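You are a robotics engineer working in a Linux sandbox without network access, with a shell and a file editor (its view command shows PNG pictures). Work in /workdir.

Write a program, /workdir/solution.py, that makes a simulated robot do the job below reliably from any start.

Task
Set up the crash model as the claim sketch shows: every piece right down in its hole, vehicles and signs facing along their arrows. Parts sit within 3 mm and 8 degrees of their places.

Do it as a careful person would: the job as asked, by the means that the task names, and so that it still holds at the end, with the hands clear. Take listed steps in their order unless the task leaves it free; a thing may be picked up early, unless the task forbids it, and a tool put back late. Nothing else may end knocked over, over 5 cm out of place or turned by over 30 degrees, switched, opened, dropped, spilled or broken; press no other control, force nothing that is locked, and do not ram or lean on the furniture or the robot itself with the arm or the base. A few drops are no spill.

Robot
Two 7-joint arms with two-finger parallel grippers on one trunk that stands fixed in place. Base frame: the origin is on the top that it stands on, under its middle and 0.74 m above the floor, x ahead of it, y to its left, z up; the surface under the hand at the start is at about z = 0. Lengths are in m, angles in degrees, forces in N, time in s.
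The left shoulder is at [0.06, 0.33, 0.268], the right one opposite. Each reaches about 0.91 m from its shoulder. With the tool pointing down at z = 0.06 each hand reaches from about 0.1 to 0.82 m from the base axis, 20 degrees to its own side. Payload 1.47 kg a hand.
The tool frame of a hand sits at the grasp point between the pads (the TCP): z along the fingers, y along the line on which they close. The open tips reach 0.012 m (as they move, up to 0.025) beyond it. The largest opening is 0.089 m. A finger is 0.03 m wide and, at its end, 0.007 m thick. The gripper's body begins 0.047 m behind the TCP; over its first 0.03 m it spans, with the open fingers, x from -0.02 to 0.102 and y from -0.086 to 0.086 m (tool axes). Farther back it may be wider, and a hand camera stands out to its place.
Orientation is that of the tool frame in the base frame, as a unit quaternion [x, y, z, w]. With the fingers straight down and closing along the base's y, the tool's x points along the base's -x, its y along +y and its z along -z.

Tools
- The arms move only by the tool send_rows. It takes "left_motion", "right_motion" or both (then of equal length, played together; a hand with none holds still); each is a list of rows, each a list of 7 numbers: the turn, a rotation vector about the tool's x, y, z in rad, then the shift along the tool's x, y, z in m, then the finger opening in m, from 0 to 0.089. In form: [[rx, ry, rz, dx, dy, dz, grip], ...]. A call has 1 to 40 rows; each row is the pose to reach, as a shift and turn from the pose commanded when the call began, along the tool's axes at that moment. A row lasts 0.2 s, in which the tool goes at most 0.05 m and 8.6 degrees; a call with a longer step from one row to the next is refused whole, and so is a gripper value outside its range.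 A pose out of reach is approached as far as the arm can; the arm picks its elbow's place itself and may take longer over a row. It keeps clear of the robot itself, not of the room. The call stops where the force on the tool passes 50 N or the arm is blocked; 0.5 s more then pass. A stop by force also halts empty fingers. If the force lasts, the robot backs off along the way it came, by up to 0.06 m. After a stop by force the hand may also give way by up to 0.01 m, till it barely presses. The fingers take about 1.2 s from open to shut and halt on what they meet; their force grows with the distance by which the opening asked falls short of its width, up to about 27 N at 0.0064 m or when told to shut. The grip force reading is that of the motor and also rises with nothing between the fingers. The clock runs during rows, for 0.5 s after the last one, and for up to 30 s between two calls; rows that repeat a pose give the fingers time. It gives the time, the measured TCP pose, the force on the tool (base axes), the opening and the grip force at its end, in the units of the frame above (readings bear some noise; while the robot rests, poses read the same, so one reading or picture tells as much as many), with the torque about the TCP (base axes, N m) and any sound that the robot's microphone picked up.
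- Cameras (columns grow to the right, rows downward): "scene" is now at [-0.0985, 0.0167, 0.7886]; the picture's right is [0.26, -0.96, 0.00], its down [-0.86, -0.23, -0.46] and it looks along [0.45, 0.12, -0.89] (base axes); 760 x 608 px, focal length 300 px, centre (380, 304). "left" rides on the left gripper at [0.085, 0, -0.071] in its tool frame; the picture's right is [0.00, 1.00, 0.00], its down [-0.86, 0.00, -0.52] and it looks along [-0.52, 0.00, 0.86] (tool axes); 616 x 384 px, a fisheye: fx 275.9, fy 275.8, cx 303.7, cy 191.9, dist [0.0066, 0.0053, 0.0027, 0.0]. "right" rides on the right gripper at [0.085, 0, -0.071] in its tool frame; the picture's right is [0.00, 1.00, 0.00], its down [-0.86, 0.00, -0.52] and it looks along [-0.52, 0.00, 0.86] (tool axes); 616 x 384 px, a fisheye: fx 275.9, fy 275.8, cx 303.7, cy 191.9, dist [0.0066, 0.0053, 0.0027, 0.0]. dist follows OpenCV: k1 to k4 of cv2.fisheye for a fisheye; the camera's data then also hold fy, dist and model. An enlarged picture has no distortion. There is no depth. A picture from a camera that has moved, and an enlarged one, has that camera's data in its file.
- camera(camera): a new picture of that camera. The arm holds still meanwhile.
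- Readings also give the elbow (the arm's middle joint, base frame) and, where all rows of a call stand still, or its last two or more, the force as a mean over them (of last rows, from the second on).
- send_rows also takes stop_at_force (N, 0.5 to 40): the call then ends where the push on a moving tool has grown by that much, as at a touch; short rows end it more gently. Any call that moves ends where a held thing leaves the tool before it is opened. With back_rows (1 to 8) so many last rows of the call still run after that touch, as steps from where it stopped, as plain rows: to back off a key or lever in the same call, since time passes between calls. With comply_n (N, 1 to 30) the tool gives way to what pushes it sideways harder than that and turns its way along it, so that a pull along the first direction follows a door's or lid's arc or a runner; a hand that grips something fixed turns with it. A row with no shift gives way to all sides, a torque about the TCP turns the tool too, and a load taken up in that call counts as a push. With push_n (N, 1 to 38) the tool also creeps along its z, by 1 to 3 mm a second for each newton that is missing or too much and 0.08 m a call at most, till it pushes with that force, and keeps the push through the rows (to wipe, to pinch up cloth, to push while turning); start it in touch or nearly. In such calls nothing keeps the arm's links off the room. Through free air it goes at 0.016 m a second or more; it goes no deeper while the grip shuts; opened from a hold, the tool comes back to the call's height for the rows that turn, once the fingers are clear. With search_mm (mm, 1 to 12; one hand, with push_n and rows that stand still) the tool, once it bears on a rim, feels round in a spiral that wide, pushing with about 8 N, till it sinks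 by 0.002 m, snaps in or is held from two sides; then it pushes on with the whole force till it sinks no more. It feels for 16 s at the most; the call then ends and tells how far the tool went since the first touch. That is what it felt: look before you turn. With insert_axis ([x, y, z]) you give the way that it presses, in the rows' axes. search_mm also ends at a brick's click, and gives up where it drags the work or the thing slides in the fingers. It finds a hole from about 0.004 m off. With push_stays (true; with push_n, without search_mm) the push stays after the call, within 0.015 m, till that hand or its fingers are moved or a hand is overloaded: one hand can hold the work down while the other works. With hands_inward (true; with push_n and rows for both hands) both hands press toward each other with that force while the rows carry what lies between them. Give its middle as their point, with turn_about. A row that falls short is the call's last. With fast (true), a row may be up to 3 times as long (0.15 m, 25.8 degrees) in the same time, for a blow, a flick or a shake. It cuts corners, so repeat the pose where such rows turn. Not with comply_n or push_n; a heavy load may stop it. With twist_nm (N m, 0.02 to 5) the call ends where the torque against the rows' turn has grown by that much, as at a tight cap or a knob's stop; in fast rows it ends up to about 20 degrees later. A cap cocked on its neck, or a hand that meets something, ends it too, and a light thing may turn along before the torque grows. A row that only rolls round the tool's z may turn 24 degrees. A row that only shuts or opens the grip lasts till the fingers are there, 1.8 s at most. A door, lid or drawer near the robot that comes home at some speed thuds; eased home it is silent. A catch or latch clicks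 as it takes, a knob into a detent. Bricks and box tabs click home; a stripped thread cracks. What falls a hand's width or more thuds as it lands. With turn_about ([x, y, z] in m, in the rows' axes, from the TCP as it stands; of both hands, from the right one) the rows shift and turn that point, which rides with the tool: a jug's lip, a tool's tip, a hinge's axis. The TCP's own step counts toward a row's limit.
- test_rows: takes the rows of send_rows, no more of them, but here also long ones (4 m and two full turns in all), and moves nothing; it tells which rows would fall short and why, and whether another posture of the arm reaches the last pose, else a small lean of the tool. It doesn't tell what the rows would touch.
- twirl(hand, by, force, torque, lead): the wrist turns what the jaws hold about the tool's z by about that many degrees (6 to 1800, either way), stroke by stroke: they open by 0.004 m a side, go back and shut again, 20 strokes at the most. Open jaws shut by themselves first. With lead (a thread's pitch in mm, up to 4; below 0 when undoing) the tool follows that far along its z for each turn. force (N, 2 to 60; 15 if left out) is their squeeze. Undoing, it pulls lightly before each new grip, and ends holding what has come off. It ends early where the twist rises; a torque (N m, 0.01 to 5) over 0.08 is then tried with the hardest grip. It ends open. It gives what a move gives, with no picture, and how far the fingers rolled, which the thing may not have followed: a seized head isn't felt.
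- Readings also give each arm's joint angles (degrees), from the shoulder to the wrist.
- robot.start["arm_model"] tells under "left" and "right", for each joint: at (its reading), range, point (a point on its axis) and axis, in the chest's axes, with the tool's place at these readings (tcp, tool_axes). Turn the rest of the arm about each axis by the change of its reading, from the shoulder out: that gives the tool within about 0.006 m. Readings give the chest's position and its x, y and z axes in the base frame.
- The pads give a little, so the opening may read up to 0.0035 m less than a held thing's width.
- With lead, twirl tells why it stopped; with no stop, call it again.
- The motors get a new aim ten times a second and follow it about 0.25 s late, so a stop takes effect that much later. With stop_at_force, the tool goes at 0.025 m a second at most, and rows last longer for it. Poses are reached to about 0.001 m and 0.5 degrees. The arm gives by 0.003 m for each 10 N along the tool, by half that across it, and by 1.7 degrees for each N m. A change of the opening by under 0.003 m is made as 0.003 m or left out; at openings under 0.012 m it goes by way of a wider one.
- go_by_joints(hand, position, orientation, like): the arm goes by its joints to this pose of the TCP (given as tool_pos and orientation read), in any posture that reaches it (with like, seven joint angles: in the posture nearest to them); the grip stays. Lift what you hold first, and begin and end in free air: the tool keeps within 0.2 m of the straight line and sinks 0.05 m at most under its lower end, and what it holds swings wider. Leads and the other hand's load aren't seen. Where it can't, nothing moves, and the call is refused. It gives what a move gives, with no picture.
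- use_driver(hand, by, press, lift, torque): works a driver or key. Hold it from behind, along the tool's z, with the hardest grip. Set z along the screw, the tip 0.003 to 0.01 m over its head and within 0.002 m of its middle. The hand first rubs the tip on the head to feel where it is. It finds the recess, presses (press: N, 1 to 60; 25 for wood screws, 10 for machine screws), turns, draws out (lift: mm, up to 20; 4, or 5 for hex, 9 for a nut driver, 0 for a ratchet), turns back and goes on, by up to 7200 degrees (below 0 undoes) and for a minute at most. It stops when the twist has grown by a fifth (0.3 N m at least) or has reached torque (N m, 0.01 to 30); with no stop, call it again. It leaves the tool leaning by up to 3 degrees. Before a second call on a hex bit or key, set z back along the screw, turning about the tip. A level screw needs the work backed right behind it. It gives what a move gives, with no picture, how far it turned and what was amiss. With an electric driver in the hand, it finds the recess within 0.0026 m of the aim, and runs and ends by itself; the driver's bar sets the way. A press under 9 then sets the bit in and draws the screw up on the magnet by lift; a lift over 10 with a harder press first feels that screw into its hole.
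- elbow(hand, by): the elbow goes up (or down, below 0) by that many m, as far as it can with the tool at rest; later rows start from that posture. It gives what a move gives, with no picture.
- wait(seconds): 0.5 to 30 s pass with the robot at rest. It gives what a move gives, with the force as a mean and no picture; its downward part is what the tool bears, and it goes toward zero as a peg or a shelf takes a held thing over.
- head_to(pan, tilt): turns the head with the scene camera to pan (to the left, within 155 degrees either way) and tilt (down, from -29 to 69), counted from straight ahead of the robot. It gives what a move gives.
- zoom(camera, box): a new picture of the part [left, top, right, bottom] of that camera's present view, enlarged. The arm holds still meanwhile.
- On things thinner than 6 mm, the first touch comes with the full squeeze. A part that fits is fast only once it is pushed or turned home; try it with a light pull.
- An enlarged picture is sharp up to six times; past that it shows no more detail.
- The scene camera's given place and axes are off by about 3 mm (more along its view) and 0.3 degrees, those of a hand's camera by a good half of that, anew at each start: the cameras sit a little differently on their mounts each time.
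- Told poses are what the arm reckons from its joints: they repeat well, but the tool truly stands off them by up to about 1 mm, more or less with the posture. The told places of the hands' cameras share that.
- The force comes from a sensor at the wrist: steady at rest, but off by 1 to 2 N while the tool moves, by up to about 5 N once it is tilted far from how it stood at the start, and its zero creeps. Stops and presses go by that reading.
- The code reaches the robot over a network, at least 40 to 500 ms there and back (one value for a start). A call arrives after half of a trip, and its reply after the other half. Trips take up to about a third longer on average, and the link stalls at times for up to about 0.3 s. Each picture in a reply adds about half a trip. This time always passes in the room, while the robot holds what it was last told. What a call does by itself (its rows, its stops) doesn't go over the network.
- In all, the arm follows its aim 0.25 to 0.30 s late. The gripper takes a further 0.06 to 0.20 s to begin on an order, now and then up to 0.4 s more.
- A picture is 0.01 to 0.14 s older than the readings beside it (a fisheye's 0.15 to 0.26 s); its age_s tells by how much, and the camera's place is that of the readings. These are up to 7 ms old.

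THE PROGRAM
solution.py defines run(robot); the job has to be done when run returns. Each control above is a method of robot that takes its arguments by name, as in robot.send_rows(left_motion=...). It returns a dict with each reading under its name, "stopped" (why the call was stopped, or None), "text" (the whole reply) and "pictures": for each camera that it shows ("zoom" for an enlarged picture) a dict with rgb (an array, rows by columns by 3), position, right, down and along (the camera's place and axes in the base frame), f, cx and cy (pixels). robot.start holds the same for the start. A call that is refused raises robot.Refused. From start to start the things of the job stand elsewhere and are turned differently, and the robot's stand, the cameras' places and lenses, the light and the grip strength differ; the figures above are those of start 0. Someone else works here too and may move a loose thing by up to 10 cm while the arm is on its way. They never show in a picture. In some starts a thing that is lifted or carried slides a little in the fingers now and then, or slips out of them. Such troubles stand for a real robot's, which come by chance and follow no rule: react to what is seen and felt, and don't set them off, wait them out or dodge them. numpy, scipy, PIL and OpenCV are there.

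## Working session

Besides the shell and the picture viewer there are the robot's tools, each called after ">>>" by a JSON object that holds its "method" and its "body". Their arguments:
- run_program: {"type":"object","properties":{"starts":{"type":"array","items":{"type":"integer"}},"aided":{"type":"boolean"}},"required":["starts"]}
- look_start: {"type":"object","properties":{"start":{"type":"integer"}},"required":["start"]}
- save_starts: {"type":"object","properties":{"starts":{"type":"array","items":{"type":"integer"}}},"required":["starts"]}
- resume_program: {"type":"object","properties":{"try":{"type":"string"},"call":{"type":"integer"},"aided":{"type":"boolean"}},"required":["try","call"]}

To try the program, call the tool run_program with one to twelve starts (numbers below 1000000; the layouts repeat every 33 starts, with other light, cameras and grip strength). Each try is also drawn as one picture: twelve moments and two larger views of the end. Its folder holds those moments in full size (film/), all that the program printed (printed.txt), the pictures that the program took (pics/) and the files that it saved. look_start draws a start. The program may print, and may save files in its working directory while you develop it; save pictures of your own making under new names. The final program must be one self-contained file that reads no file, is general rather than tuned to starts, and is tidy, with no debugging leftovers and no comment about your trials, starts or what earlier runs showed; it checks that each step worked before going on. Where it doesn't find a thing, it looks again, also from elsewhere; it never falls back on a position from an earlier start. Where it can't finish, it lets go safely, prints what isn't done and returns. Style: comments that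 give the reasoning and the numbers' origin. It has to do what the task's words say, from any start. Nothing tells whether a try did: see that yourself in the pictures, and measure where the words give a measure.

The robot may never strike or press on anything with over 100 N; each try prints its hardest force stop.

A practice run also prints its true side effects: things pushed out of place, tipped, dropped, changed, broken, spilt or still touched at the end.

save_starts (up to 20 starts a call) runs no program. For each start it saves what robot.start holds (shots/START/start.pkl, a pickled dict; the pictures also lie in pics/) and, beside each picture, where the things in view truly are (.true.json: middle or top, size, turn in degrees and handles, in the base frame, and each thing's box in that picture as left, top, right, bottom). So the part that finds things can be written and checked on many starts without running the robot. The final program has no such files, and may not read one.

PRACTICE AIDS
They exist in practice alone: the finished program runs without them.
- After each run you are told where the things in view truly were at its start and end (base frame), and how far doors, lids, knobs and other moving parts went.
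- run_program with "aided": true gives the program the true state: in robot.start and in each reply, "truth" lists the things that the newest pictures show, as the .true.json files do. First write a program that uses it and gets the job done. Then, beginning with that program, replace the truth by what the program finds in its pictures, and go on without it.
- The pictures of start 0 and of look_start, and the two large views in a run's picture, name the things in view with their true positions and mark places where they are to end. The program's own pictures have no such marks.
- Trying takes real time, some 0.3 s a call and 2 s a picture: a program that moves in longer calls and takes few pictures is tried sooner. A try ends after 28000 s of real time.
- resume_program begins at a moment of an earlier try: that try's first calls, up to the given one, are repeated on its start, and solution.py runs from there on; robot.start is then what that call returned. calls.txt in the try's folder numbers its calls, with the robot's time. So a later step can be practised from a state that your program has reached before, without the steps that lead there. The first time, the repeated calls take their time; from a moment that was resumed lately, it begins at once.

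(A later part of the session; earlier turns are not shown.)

View /workdir/v/m.png

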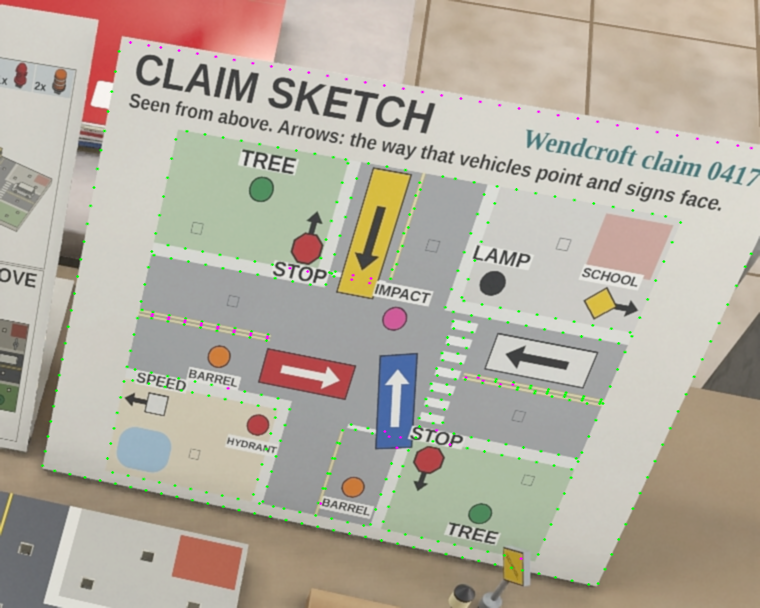

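```bash
cd /workdir && ls -la . src dev runs && wc -l src/* dev/*
```

```text
.:
total 192
drwxr-xr-x  9 agent agent  4096 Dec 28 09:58 .
drwxr-xr-x 22 root  root   4096 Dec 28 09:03 ..
-rw-r--r--  1 agent agent 74656 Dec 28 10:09 all.py
drwxr-xr-x  2 agent agent  4096 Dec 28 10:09 dev
drwxr-xr-x  2 agent agent  4096 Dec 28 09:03 pics
drwxr-xr-x 23 agent agent  4096 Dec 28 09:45 runs
drwxr-xr-x 35 agent agent  4096 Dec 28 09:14 shots
-rw-r--r--  1 agent agent 75621 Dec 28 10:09 solution.py
drwxr-xr-x  2 agent agent  4096 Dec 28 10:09 src
drwxr-xr-x  3 agent agent  4096 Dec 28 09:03 start0
drwxr-xr-x  2 agent agent  4096 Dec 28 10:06 v

dev:
total 100
drwxr-xr-x 2 agent agent  4096 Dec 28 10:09 .
drwxr-xr-x 9 agent agent  4096 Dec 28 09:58 ..
-rw-r--r-- 1 agent agent   350 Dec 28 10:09 build.py
-rw-r--r-- 1 agent agent  9001 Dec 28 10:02 cal.py
-rw-r--r-- 1 agent agent   965 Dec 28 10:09 dbg.py
-rw-r--r-- 1 agent agent  1289 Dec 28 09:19 e1.py
-rw-r--r-- 1 agent agent   960 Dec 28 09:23 e2.py
-rw-r--r-- 1 agent agent  3778 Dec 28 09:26 e3.py
-rw-r--r-- 1 agent agent  2657 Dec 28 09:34 e4.py
-rw-r--r-- 1 agent agent  1587 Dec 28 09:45 e5.py
-rw-r--r-- 1 agent agent 11028 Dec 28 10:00 fits.pkl
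-rw-r--r-- 1 agent agent  4889 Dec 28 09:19 kin0.py
-rw-r--r-- 1 agent agent  3347 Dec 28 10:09 lib.py
-rw-r--r-- 1 agent agent  1229 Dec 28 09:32 metric.py
-rw-r--r-- 1 agent agent   600 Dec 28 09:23 mont.py
-rw-r--r-- 1 agent agent  1634 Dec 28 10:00 t1.py
-rw-r--r-- 1 agent agent  2012 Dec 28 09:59 t2.py
-rw-r--r-- 1 agent agent  1914 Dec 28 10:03 t3.py
-rw-r--r-- 1 agent agent  1480 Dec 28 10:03 t4.py
-rw-r--r-- 1 agent agent  1063 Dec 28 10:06 t5.py

runs:
total 92
drwxr-xr-x 23 agent agent 4096 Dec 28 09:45 .
drwxr-xr-x  9 agent agent 4096 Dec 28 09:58 ..
drwxr-xr-x  3 agent agent 4096 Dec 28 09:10 002_start1
drwxr-xr-x  4 agent agent 4096 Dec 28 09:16 004_start0
drwxr-xr-x  4 agent agent 4096 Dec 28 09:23 005_start0
drwxr-xr-x  4 agent agent 4096 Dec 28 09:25 006_start0
drwxr-xr-x  4 agent agent 4096 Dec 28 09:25 006_start1
drwxr-xr-x  4 agent agent 4096 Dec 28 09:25 006_start2
drwxr-xr-x  4 agent agent 4096 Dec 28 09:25 006_start3
drwxr-xr-x  4 agent agent 4096 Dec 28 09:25 006_start4
drwxr-xr-x  4 agent agent 4096 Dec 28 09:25 006_start5
drwxr-xr-x  4 agent agent 4096 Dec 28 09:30 007_start0
drwxr-xr-x  4 agent agent 4096 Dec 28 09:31 007_start1
drwxr-xr-x  4 agent agent 4096 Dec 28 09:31 007_start13
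drwxr-xr-x  4 agent agent 4096 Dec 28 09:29 007_start2
drwxr-xr-x  4 agent agent 4096 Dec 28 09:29 007_start27
drwxr-xr-x  4 agent agent 4096 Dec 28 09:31 007_start3
drwxr-xr-x  4 agent agent 4096 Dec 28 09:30 007_start4
drwxr-xr-x  4 agent agent 4096 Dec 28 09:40 008_start0
drwxr-xr-x  4 agent agent 4096 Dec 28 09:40 008_start16
drwxr-xr-x  4 agent agent 4096 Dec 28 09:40 008_start19
drwxr-xr-x  4 agent agent 4096 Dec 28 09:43 008_start6
drwxr-xr-x  4 agent agent 4096 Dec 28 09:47 009_start0

src:
total 96
drwxr-xr-x 2 agent agent  4096 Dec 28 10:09 .
drwxr-xr-x 9 agent agent  4096 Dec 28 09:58 ..
-rw-r--r-- 1 agent agent  7806 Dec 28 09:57 a_geom.py
-rw-r--r-- 1 agent agent  9797 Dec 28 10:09 b_shapes.py
-rw-r--r-- 1 agent agent 14043 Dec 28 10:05 c_vision.py
-rw-r--r-- 1 agent agent  6384 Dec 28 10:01 d_find.py
-rw-r--r-- 1 agent agent  6910 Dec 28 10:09 e_body.py
-rw-r--r-- 1 agent agent 11421 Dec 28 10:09 f_world.py
-rw-r--r-- 1 agent agent 12042 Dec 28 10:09 g_arm.py
-rw-r--r-- 1 agent agent  5422 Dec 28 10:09 i_survey.py
-rw-r--r-- 1 agent agent   831 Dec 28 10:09 z_run.py
   204 src/a_geom.py
   166 src/b_shapes.py
   238 src/c_vision.py
   128 src/d_find.py
   137 src/e_body.py
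   229 src/f_world.py
   240 src/g_arm.py
   100 src/i_survey.py
    22 src/z_run.py
     5 dev/build.py
   103 dev/cal.py
    16 dev/dbg.py
    23 dev/e1.py
    21 dev/e2.py
    68 dev/e3.py
    37 dev/e4.py
    29 dev/e5.py
    74 dev/fits.pkl
    82 dev/kin0.py
    54 dev/lib.py
    19 dev/metric.py
    10 dev/mont.py
    27 dev/t1.py
    35 dev/t2.py
    34 dev/t3.py
    20 dev/t4.py
    15 dev/t5.py
  2136 total
```

```bash
cd /workdir && cat src/a_geom.py src/b_shapes.py
```

```text
"""Sets up the crash model as the claim sketch shows it.

Every thing of the job is known by its shape, as a union of coloured convex solids. A thing is
found by its colours and then measured by its edges. The sketch is read for the hole and the
heading of each piece. Each piece is then looked at closely, taken with a grip that also suits
its hole, measured in the fingers together with the board, eased in, and checked.

Lengths are in m and angles in rad, except in the shapes, which are in mm.
"""
from functools import cached_property, lru_cache
from itertools import product

import cv2
import numpy as np
from scipy.ndimage import gaussian_filter
from scipy.optimize import linear_sum_assignment
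from scipy.spatial import ConvexHull
from scipy.spatial.transform import Rotation

cv2.setNumThreads(1)

MM = 0.001
DEG = np.pi / 180
X, Y, Z = np.eye(3)


# ---------------------------------------------------------------- poses

def turn(vector):
    """Rotation matrix of a rotation vector (or of many)."""
    return Rotation.from_rotvec(vector).as_matrix()


def turn_of(matrix):
    """Rotation vector of a rotation matrix (or of many)."""
    return Rotation.from_matrix(matrix).as_rotvec()


def pose(rotation=np.eye(3), position=(0, 0, 0)):
    """4 x 4 pose; stacks of rotations or positions give a stack of poses."""
    rotation, position = np.asarray(rotation, float), np.asarray(position, float)
    T = np.zeros(np.broadcast_shapes(rotation.shape[:-2], position.shape[:-1]) + (4, 4))
    T[..., :3, :3], T[..., :3, 3], T[..., 3, 3] = rotation, position, 1
    return T


def inverse(T):
    back = np.swapaxes(T[..., :3, :3], -1, -2)
    return pose(back, -(back @ T[..., :3, 3:])[..., 0])


def carry(T, points):
    """Points given in the frame T, in the frame that T is given in."""
    points = np.asarray(points, float)
    shift = T[..., :3, 3] if points.ndim == 1 else T[..., None, :3, 3]
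    return points @ np.swapaxes(T[..., :3, :3], -1, -2) + shift


def shifted(T, shift):
    return pose(T[..., :3, :3], T[..., :3, 3] + shift)


def nudged(T, step, centre):
    """T turned by step[3:] about the point `centre`, then shifted by step[:3]."""
    R = turn(step[..., 3:])
    return pose(R @ T[:3, :3], R @ (T[:3, 3] - centre) + centre + step[..., :3])


def norm(v):
    return np.linalg.norm(v, axis=-1)


def unit(v):
    v = np.asarray(v, float)
    return v / np.maximum(norm(v), 1e-12)[..., None]


def angle_between(A, B):
    """Angle of the turn from pose (or rotation) A to B."""
    trace = (A[..., :3, :3] * B[..., :3, :3]).sum((-1, -2))
    return np.arccos(np.clip((trace - 1) / 2, -1, 1))


def yaw_of(T):
    return np.arctan2(T[1, 0], T[0, 0])


def frame_along(z):
    """Some rotation whose z axis is z."""
    x = unit(np.cross(X if abs(z[0]) < 0.9 else Y, z))
    return np.column_stack([x, np.cross(z, x), z])


def sphere(count):
    """Evenly spread directions (a Fibonacci spiral)."""
    k = np.arange(count) + 0.5
    z, around = 1 - 2 * k / count, k * np.pi * (3 - 5 ** 0.5)
    return np.column_stack([np.sqrt(1 - z * z) * np.cos(around), np.sqrt(1 - z * z) * np.sin(around), z])


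def grid(*axes):
    return np.stack(np.meshgrid(*axes, indexing="ij"), -1).reshape(-1, len(axes))


# ---------------------------------------------------------------- shapes

DIRECTIONS = sphere(200)


class Solid:
    """The convex hull of some points (mm), in one colour."""

    def __init__(self, colour, points):
        self.colour = COLOUR_INDEX[colour]
        self.hull = ConvexHull(np.asarray(points, float) * MM)
        self.corners = self.hull.points[self.hull.vertices]
        _, distinct = np.unique(np.round(self.hull.equations, 5) + 0.0, axis=0, return_index=True)
        self.planes = self.hull.equations[distinct].astype(np.float32)

    def enter(self, origin, rays):
        """How far along each ray the solid is entered; inf where it is missed."""
        normals = self.planes[:, :3]
        outside = normals @ np.atleast_2d(origin).astype(np.float32).T + self.planes[:, 3:]
        closing = -normals @ np.atleast_2d(rays).astype(np.float32).T
        closing[np.abs(closing) < 1e-9] = -1e-9
        t = outside / closing
        near = np.where(closing > 0, t, 0).max(0)
        far = np.where(closing < 0, t, np.inf).min(0)
        return np.where(near < far, near, np.inf)

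    def edge_points(self, pitch):
        """Rows of: point on an edge, the edge's direction, the normals of its two faces."""
        hull, rows = self.hull, []
        normals = hull.equations[:, :3]
        for face, k in product(range(len(normals)), range(3)):
            other = hull.neighbors[face, k]
            if other > face and normals[face] @ normals[other] < 0.99999:
                a, b = hull.points[np.delete(hull.simplices[face], k)]
                count = int(norm(b - a) / pitch + 0.6)
                rest = [*unit(b - a), *normals[face], *normals[other]]
                rows += [[*(a + (b - a) * (i + 0.5) / count), *rest] for i in range(count)]
        return np.array(rows).reshape(-1, 12)


class Shape:
    """A rigid thing: a list of (colour, points), and the spacing (mm) at which edges are read."""

    def __init__(self, parts, pitch=1.0):
        self.solids = [Solid(*part) for part in parts]
        self.pitch = pitch * MM
        self.colours = np.array([solid.colour for solid in self.solids] + [UNKNOWN])
        corners = np.vstack([solid.corners for solid in self.solids])
        self.corners = corners[ConvexHull(corners).vertices]
        self.centre = (corners.min(0) + corners.max(0)) / 2
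        self.radius = norm(self.corners - self.centre).max()
        self.aspects = {}

    def cast(self, origin, rays):
        """Distance to the first solid along each ray, and its index (-1: none)."""
        t = np.array([solid.enter(origin, rays) for solid in self.solids])
        nearest = t.min(0)
        return nearest, np.where(np.isfinite(nearest), t.argmin(0), -1)

    @cached_property
    def edges(self):
        rows = [solid.edge_points(self.pitch) for solid in self.solids]
        return np.vstack(rows), np.repeat(np.arange(len(rows)), [len(r) for r in rows])

    def aspect(self, index, count=120):
        """What shows from DIRECTIONS[index]: evenly spread points, their colours, the whole area."""
        if index not in self.aspects:
            frame = frame_along(DIRECTIONS[index])
            flat = self.corners @ frame
            low, high = flat.min(0), flat.max(0)
            k = np.arange(5 * count)[:, None]
            spread = (0.5 + k * [0.7548777, 0.5698403]) % 1        # the R2 low-discrepancy sequence
            start = np.column_stack([low[:2] + spread * (high - low)[:2], np.full(len(k), high[2] + MM)]) @ frame.T
            t, which = self.cast(start, -DIRECTIONS[index])
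            hits = np.flatnonzero(which >= 0)
            area = np.prod((high - low)[:2]) * len(hits) / len(k)
            hits = np.resize(hits, count)
            self.aspects[index] = start[hits] - t[hits, None] * DIRECTIONS[index], self.colours[which[hits]], area
        return self.aspects[index]


def box(xs, ys, zs):
    return grid(xs, ys, zs)


def prism(outline, ys):
    """An outline in x and z, drawn out along y."""
    return np.array([(x, y, z) for x, z in outline for y in ys], float)


def lathe(*rings, sides=20):
    """A round part about z from (radius, height) pairs."""
    around = (np.arange(sides) + 0.5) * 2 * np.pi / sides
    return np.array([(r * np.cos(a), r * np.sin(a), z) for r, z in rings for a in around])


def bevelled(points, by):
    low, high = points.min(0), points.max(0)
    core = (low + high) / 2 + (points - (low + high) / 2) * (1 - 2 * by / (high - low))
    return np.vstack([core + sign * by * axis for axis in (X, Y, Z) for sign in (1, -1)])


# ---------------------------------------------------------------- the things of the job

# Colours as the cameras show them on a well lit face.
COLOURS = {
    "red": (165, 32, 35), "blue": (32, 62, 140), "white": (200, 200, 197), "yellow": (195, 160, 25),
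    "orange": (205, 92, 25), "pink": (200, 45, 125), "green": (45, 112, 52), "brown": (85, 55, 33),
    "cream": (205, 195, 140), "grey": (128, 130, 135), "peg": (62, 63, 67), "black": (28, 28, 30),
    "wood": (178, 132, 85), "desk": (122, 106, 83), "road": (76, 79, 82), "lawn": (105, 142, 84),
    "paving": (165, 165, 156), "sand": (200, 188, 150), "brick": (150, 70, 54), "pond": (100, 150, 195),
    "paper": (195, 195, 190), "pale road": (135, 137, 142), "pale lawn": (145, 180, 135),
    "pale sand": (195, 183, 158), "pale paving": (180, 181, 180),
}
COLOUR_INDEX = {name: index for index, name in enumerate(COLOURS)}
UNKNOWN = len(COLOURS)

# All sizes are measured from close pictures. A piece's origin is where its peg's axis meets the
# board when it is right down; z is up. Vehicles point along x and signs face along x.
PEG_LENGTH = 9 * MM


def peg(top=0.0):
    return "peg", np.vstack([box((-4, 4), (-4, 4), (-7.6, top)), box((-2.8, 2.8), (-2.8, 2.8), (-9,))])


def vehicle(colour, length, waist, cabin, roof, pillars, extra=()):
    """`cabin`: x of its rear and front at the waist, then at the roof. `pillars`: x between side windows."""
    end = length / 2
    rear, front, roof_rear, roof_front = cabin
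    body = [(-end, 3), (end, 3), (end, waist - 3.2), (end - 7.1, waist), (-end, waist)]
    house = [(rear, waist), (front, waist), (roof_front, roof), (roof_rear, roof)]
    parts = [peg(3), (colour, bevelled(prism(body, (-13, 13)), 0.9)),
             (colour, bevelled(prism(house, (-12.05, 12.05)), 0.9)), *extra]
    sill, lintel = waist + 2.15, roof - 2.25

    def wall(z):
        return np.interp(z, (waist, roof), (rear, roof_rear)), np.interp(z, (waist, roof), (front, roof_front))

    for which, out in ((0, -0.2), (1, 0.2)):        # rear window and windscreen
        glass = [(wall(z)[which] + k * out, z) for z in (waist + 1.3, lintel) for k in (1, -1)]
        parts.append(("black", prism(glass, (-10, 10))))
    low, high = ([wall(z)[0] + 2, *pillars, wall(z)[1] - 1.9] for z in (sill, lintel))
    for k in range(len(pillars) + 1):
        pane = [(low[k] + 0.95, sill), (low[k + 1] - 0.95, sill), (high[k + 1] - 0.95, lintel), (high[k] + 0.95, lintel)]
        parts.append(("black", prism(pane, (-12.2, 12.2))))
    for x, side in product((-0.31 * length, 0.31 * length), (1, -1)):
        for shade, radius, ys in (("black", 5.46, (9.75, 13.8)), ("grey", 3, (13.5, 14.1))):
            disc = lathe((radius, side * ys[0]), (radius, side * ys[1]), sides=14)
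            parts.append((shade, disc[:, [0, 2, 1]] + (x, 0, 5.45)))
    for side in (1, -1):
        parts.append(("cream", box((end - 1, end + 0.4), (side * 5.6, side * 10.7), (waist - 7.3, waist - 4.5))))
    return Shape(parts)


def post(colour, height, *parts):
    return Shape([peg(), (colour, lathe((6.9, 0), (6.9, 8.1), (2.3, 10.4))), (colour, lathe((2.3, 10.3), (2.3, height))),
                  *parts])


def sign(outline, *faces):
    """A plate with this outline (y, z about its middle, 52 mm up); `faces`: (colour, share) on its front."""
    def plate(share, xs):
        return prism(np.array(outline) * share, xs)[:, [1, 0, 2]] + (0, 0, 52.1)
    print_ = [(colour, plate(share, (2.4, 2.65 + 0.05 * k))) for k, (colour, share) in enumerate(faces)]
    return post("grey", 54 + min(z for _, z in outline), ("grey", plate(1, (-2.6, 2.6))), *print_)


def hydrant():
    nozzle = lathe((2.3, -7.4), (2.3, 7.4), sides=12)
    return Shape([peg(), ("red", lathe((7.9, 0), (7.9, 2.1), (5.9, 3))), ("red", lathe((5.9, 2.5), (5.9, 17.9))),
                  ("red", lathe((5.9, 17.7), (6.9, 18.8), (4.4, 23.7), (1, 26))),
                  ("red", nozzle[:, [2, 0, 1]] + (0, 0, 13.9)), ("red", nozzle[:, [0, 2, 1]] + (0, 0, 13.9))], 0.7)


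SHAPES = {
    "car": vehicle("red", 68, 13.9, (-24.1, 14.8, -17.6, 6.3), 23, (-5.5,)),
    "pickup": vehicle("blue", 74, 15.9, (-5.8, 18.8, -4.9, 12.1), 26.9, (),
                      [("black", box((-34.1, -8.1), (-10.5, 10.5), (15, 16.2)))]),
    "van": vehicle("white", 72, 16.9, (-35.9, 25.6, -35.1, 17.4), 30, (-17.7, -0.35)),
    "bus": vehicle("yellow", 87.9, 17.95, (-43.95, 30.9, -43.7, 28.1), 33.95, np.arange(6) * 10.27 - 33.6),
    "marker": post("pink", 39, ("pink", lathe((2.3, 37.5), (6.9, 37.9), (6.9, 50), (3.9, 53)))),
    "hydrant": hydrant(),
    "barrel": Shape([peg(), ("black", lathe((9, 0), (9, 3.05))), ("orange", lathe((7.55, 3.05), (7.5, 22.1), (6.7, 23))),
                     ("white", lathe((7.77, 8.1), (7.77, 11.15))), ("white", lathe((7.77, 15.15), (7.77, 18.2)))], 0.7),
    "stop sign": sign(lathe((14.35, 0), sides=8)[:, :2], ("red", 0.9)),
    "speed sign": sign(grid((-11.1, 11.1), (-13.1, 13.1)), ("black", 0.98), ("white", 0.91)),
    "school sign": sign([(17, 0), (0, 17), (-17, 0), (0, -17)], ("black", 0.98), ("yellow", 0.9)),
    "tree": post("brown", 23, ("green", lathe((6.2, 21.6), (13.4, 26), (15.3, 31), (16.1, 38), (15.3, 45), (12.8, 51),
                                              (8.2, 56), (3.6, 59.3)))),
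    "lamp": post("black", 54.2, ("cream", lathe((6.65, 54.2), (6.65, 64.3))),
                 ("black", lathe((6.8, 64.3), (6.8, 66.1), (1.2, 72)))),
}

# The board's and the sketch's map share axes: x to the right and y up on the sketch. Rows: x, y, turn.
HOLES = [(-110, 105, 0), (-150, 70, 0), (-66, 70, 0), (-22, 88, 0), (22, 88, 0), (110, 105, 0), (72, 70, 0),
         (150, 70, 0), (12, 32, 0), (-110, 22, 0), (125, 22, 0), (-110, -22, 0), (-40, -22, 0), (33, -30, 15),
         (125, -22, 0), (-150, -70, 0), (-66, -70, 0), (-110, -105, 0), (22, -105, 0), (72, -70, 0),
         (150, -70, 0), (125, -105, 0)]
HOLE_POSES = np.array([pose(turn(Z * a * DEG), (x * MM, y * MM, 0)) for x, y, a in HOLES])
BOARD_TOP, HOLDER_TOP = 20 * MM, 18 * MM


def street_map(road, lawn, paving, sand):
    """The crossing as rectangles (colour, xs, ys, layer); a higher layer is printed over a lower."""
    patches = [(road, (-180, 180), (-135, 135), 0)]
    for ground, sx, sy in ((lawn, -1, 1), (paving, 1, 1), (sand, -1, -1), (lawn, 1, -1)):
        patches += [("white", (45.05 * sx, 180 * sx), (45.05 * sy, 135 * sy), 1),
                    (ground, (54.2 * sx, 180 * sx), (54.2 * sy, 135 * sy), 2)]
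    patches += [("white", (53.9, 72.25), (y - 3.42, y + 3.42), 1) for y in np.arange(-3, 4) * 12.22]
    for s in (1, -1):
        patches += [("white", (-43.15 * s, -2.85 * s), (54.25 * s, 57.7 * s), 1),
                    ("yellow", (-0.96, 0.96), (60 * s, 135 * s), 1)]
        patches += [("yellow", (75 * s, 180 * s), ys, 1) for ys in ((0.85, 2.5), (-2.3, -0.68))]
    return patches


def printed(patches):
    return [(colour, box(xs, ys, (-0.01, 0.01 + 0.01 * layer))) for colour, xs, ys, layer in patches]


def board_shape():
    patches = street_map("road", "lawn", "paving", "sand") + [("brick", (130.1, 176.2), (92.15, 130.3), 3)]
    pond = np.vstack([lathe((14, -0.01), (14, 0.04), sides=12) + (x, y, 0) for x in (-161, -144) for y in (-114.8, -105.6)])
    return Shape([("paper", box((-180, 180), (-135, 135), (-20, 0))), *printed(patches), ("pond", pond)], 2.5)


BOARD = board_shape()
HOLDER = Shape([("brown", box((-85, 85), (-120, 120), (-18, 0))), *printed([("wood", (-85, 85), (-120, 120), 0)])], 3)

# The sketch and the leaflet are A3 sheets that lean back. A stand's origin is on the desk under the
# middle of the sheet's lower edge. The map is printed at 0.9 of the board's size.
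SHEET = pose(turn(X * 62 * DEG), Z * 3 * MM)
MAP = SHEET @ pose(position=Y * 130 * MM) @ np.diag([0.9, 0.9, 1, 1])
PAPER = ("paper", carry(SHEET, box((-210, 210), (0, 297), (-2, 0)) * MM) / MM)
MAP_COLOURS = ("pale road", "pale lawn", "pale paving", "pale sand")
MAP_PRINT = [(colour, carry(MAP, points * MM) / MM) for colour, points in printed(street_map(*MAP_COLOURS))]
SKETCH, LEAFLET = Shape([PAPER, *MAP_PRINT], 4), Shape([PAPER], 4)
# Paper alone would match any white thing behind the desk; the desk before it pins it down.
LEAFLET_AND_DESK = Shape([PAPER, ("desk", box((-240, 240), (-45, 40), (-1, 0)))])


def arrow(tail, tip, head, width):
    """Shaft and head of an arrow along x."""
    return [grid((tail, tip - head), (-0.18 * width, 0.18 * width)), [(tip - head, -width / 2), (tip - head, width / 2), (tip, 0)]]


def symbol(kind):
    """How the sketch draws a kind, heading along x: points (mm on the map) and their colours."""
    disc = lathe((8.5, 0))[:, :2]
    colour, outline = {
        "car": ("red", None), "pickup": ("blue", None), "van": ("white", None), "bus": ("yellow", None),
        "marker": ("pink", disc), "hydrant": ("red", disc), "barrel": ("orange", disc), "tree": ("green", disc),
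        "lamp": ("black", disc), "stop sign": ("red", lathe((11.4, 0), sides=8)[:, :2]),
        "speed sign": ("white", grid((-8, 8), (-8, 8))), "school sign": ("yellow", [(11, 0), (0, 11), (-11, 0), (0, -11)]),
    }[kind]
    if outline is None:
        end = SHAPES[kind].corners[:, 0].max() / MM
        ink = "white" if colour in ("red", "blue") else "black"
        layers = [(colour, grid((-end, end), (-13.5, 13.5))), *((ink, part) for part in arrow(-23, 23, 12, 17))]
    else:
        layers = [*(("black", part) for part in arrow(0, 27, 9, 12) if "sign" in kind), (colour, outline)]
    flat = Shape([(shade, prism(part, (0, 1 + k))[:, [0, 2, 1]]) for k, (shade, part) in enumerate(layers)])
    points = grid(np.arange(-45, 46.0), np.arange(-14, 15.0), (0,)) * MM
    which = flat.cast(points + Z, -Z)[1]
    return points[which >= 0], flat.colours[which[which >= 0]]
```

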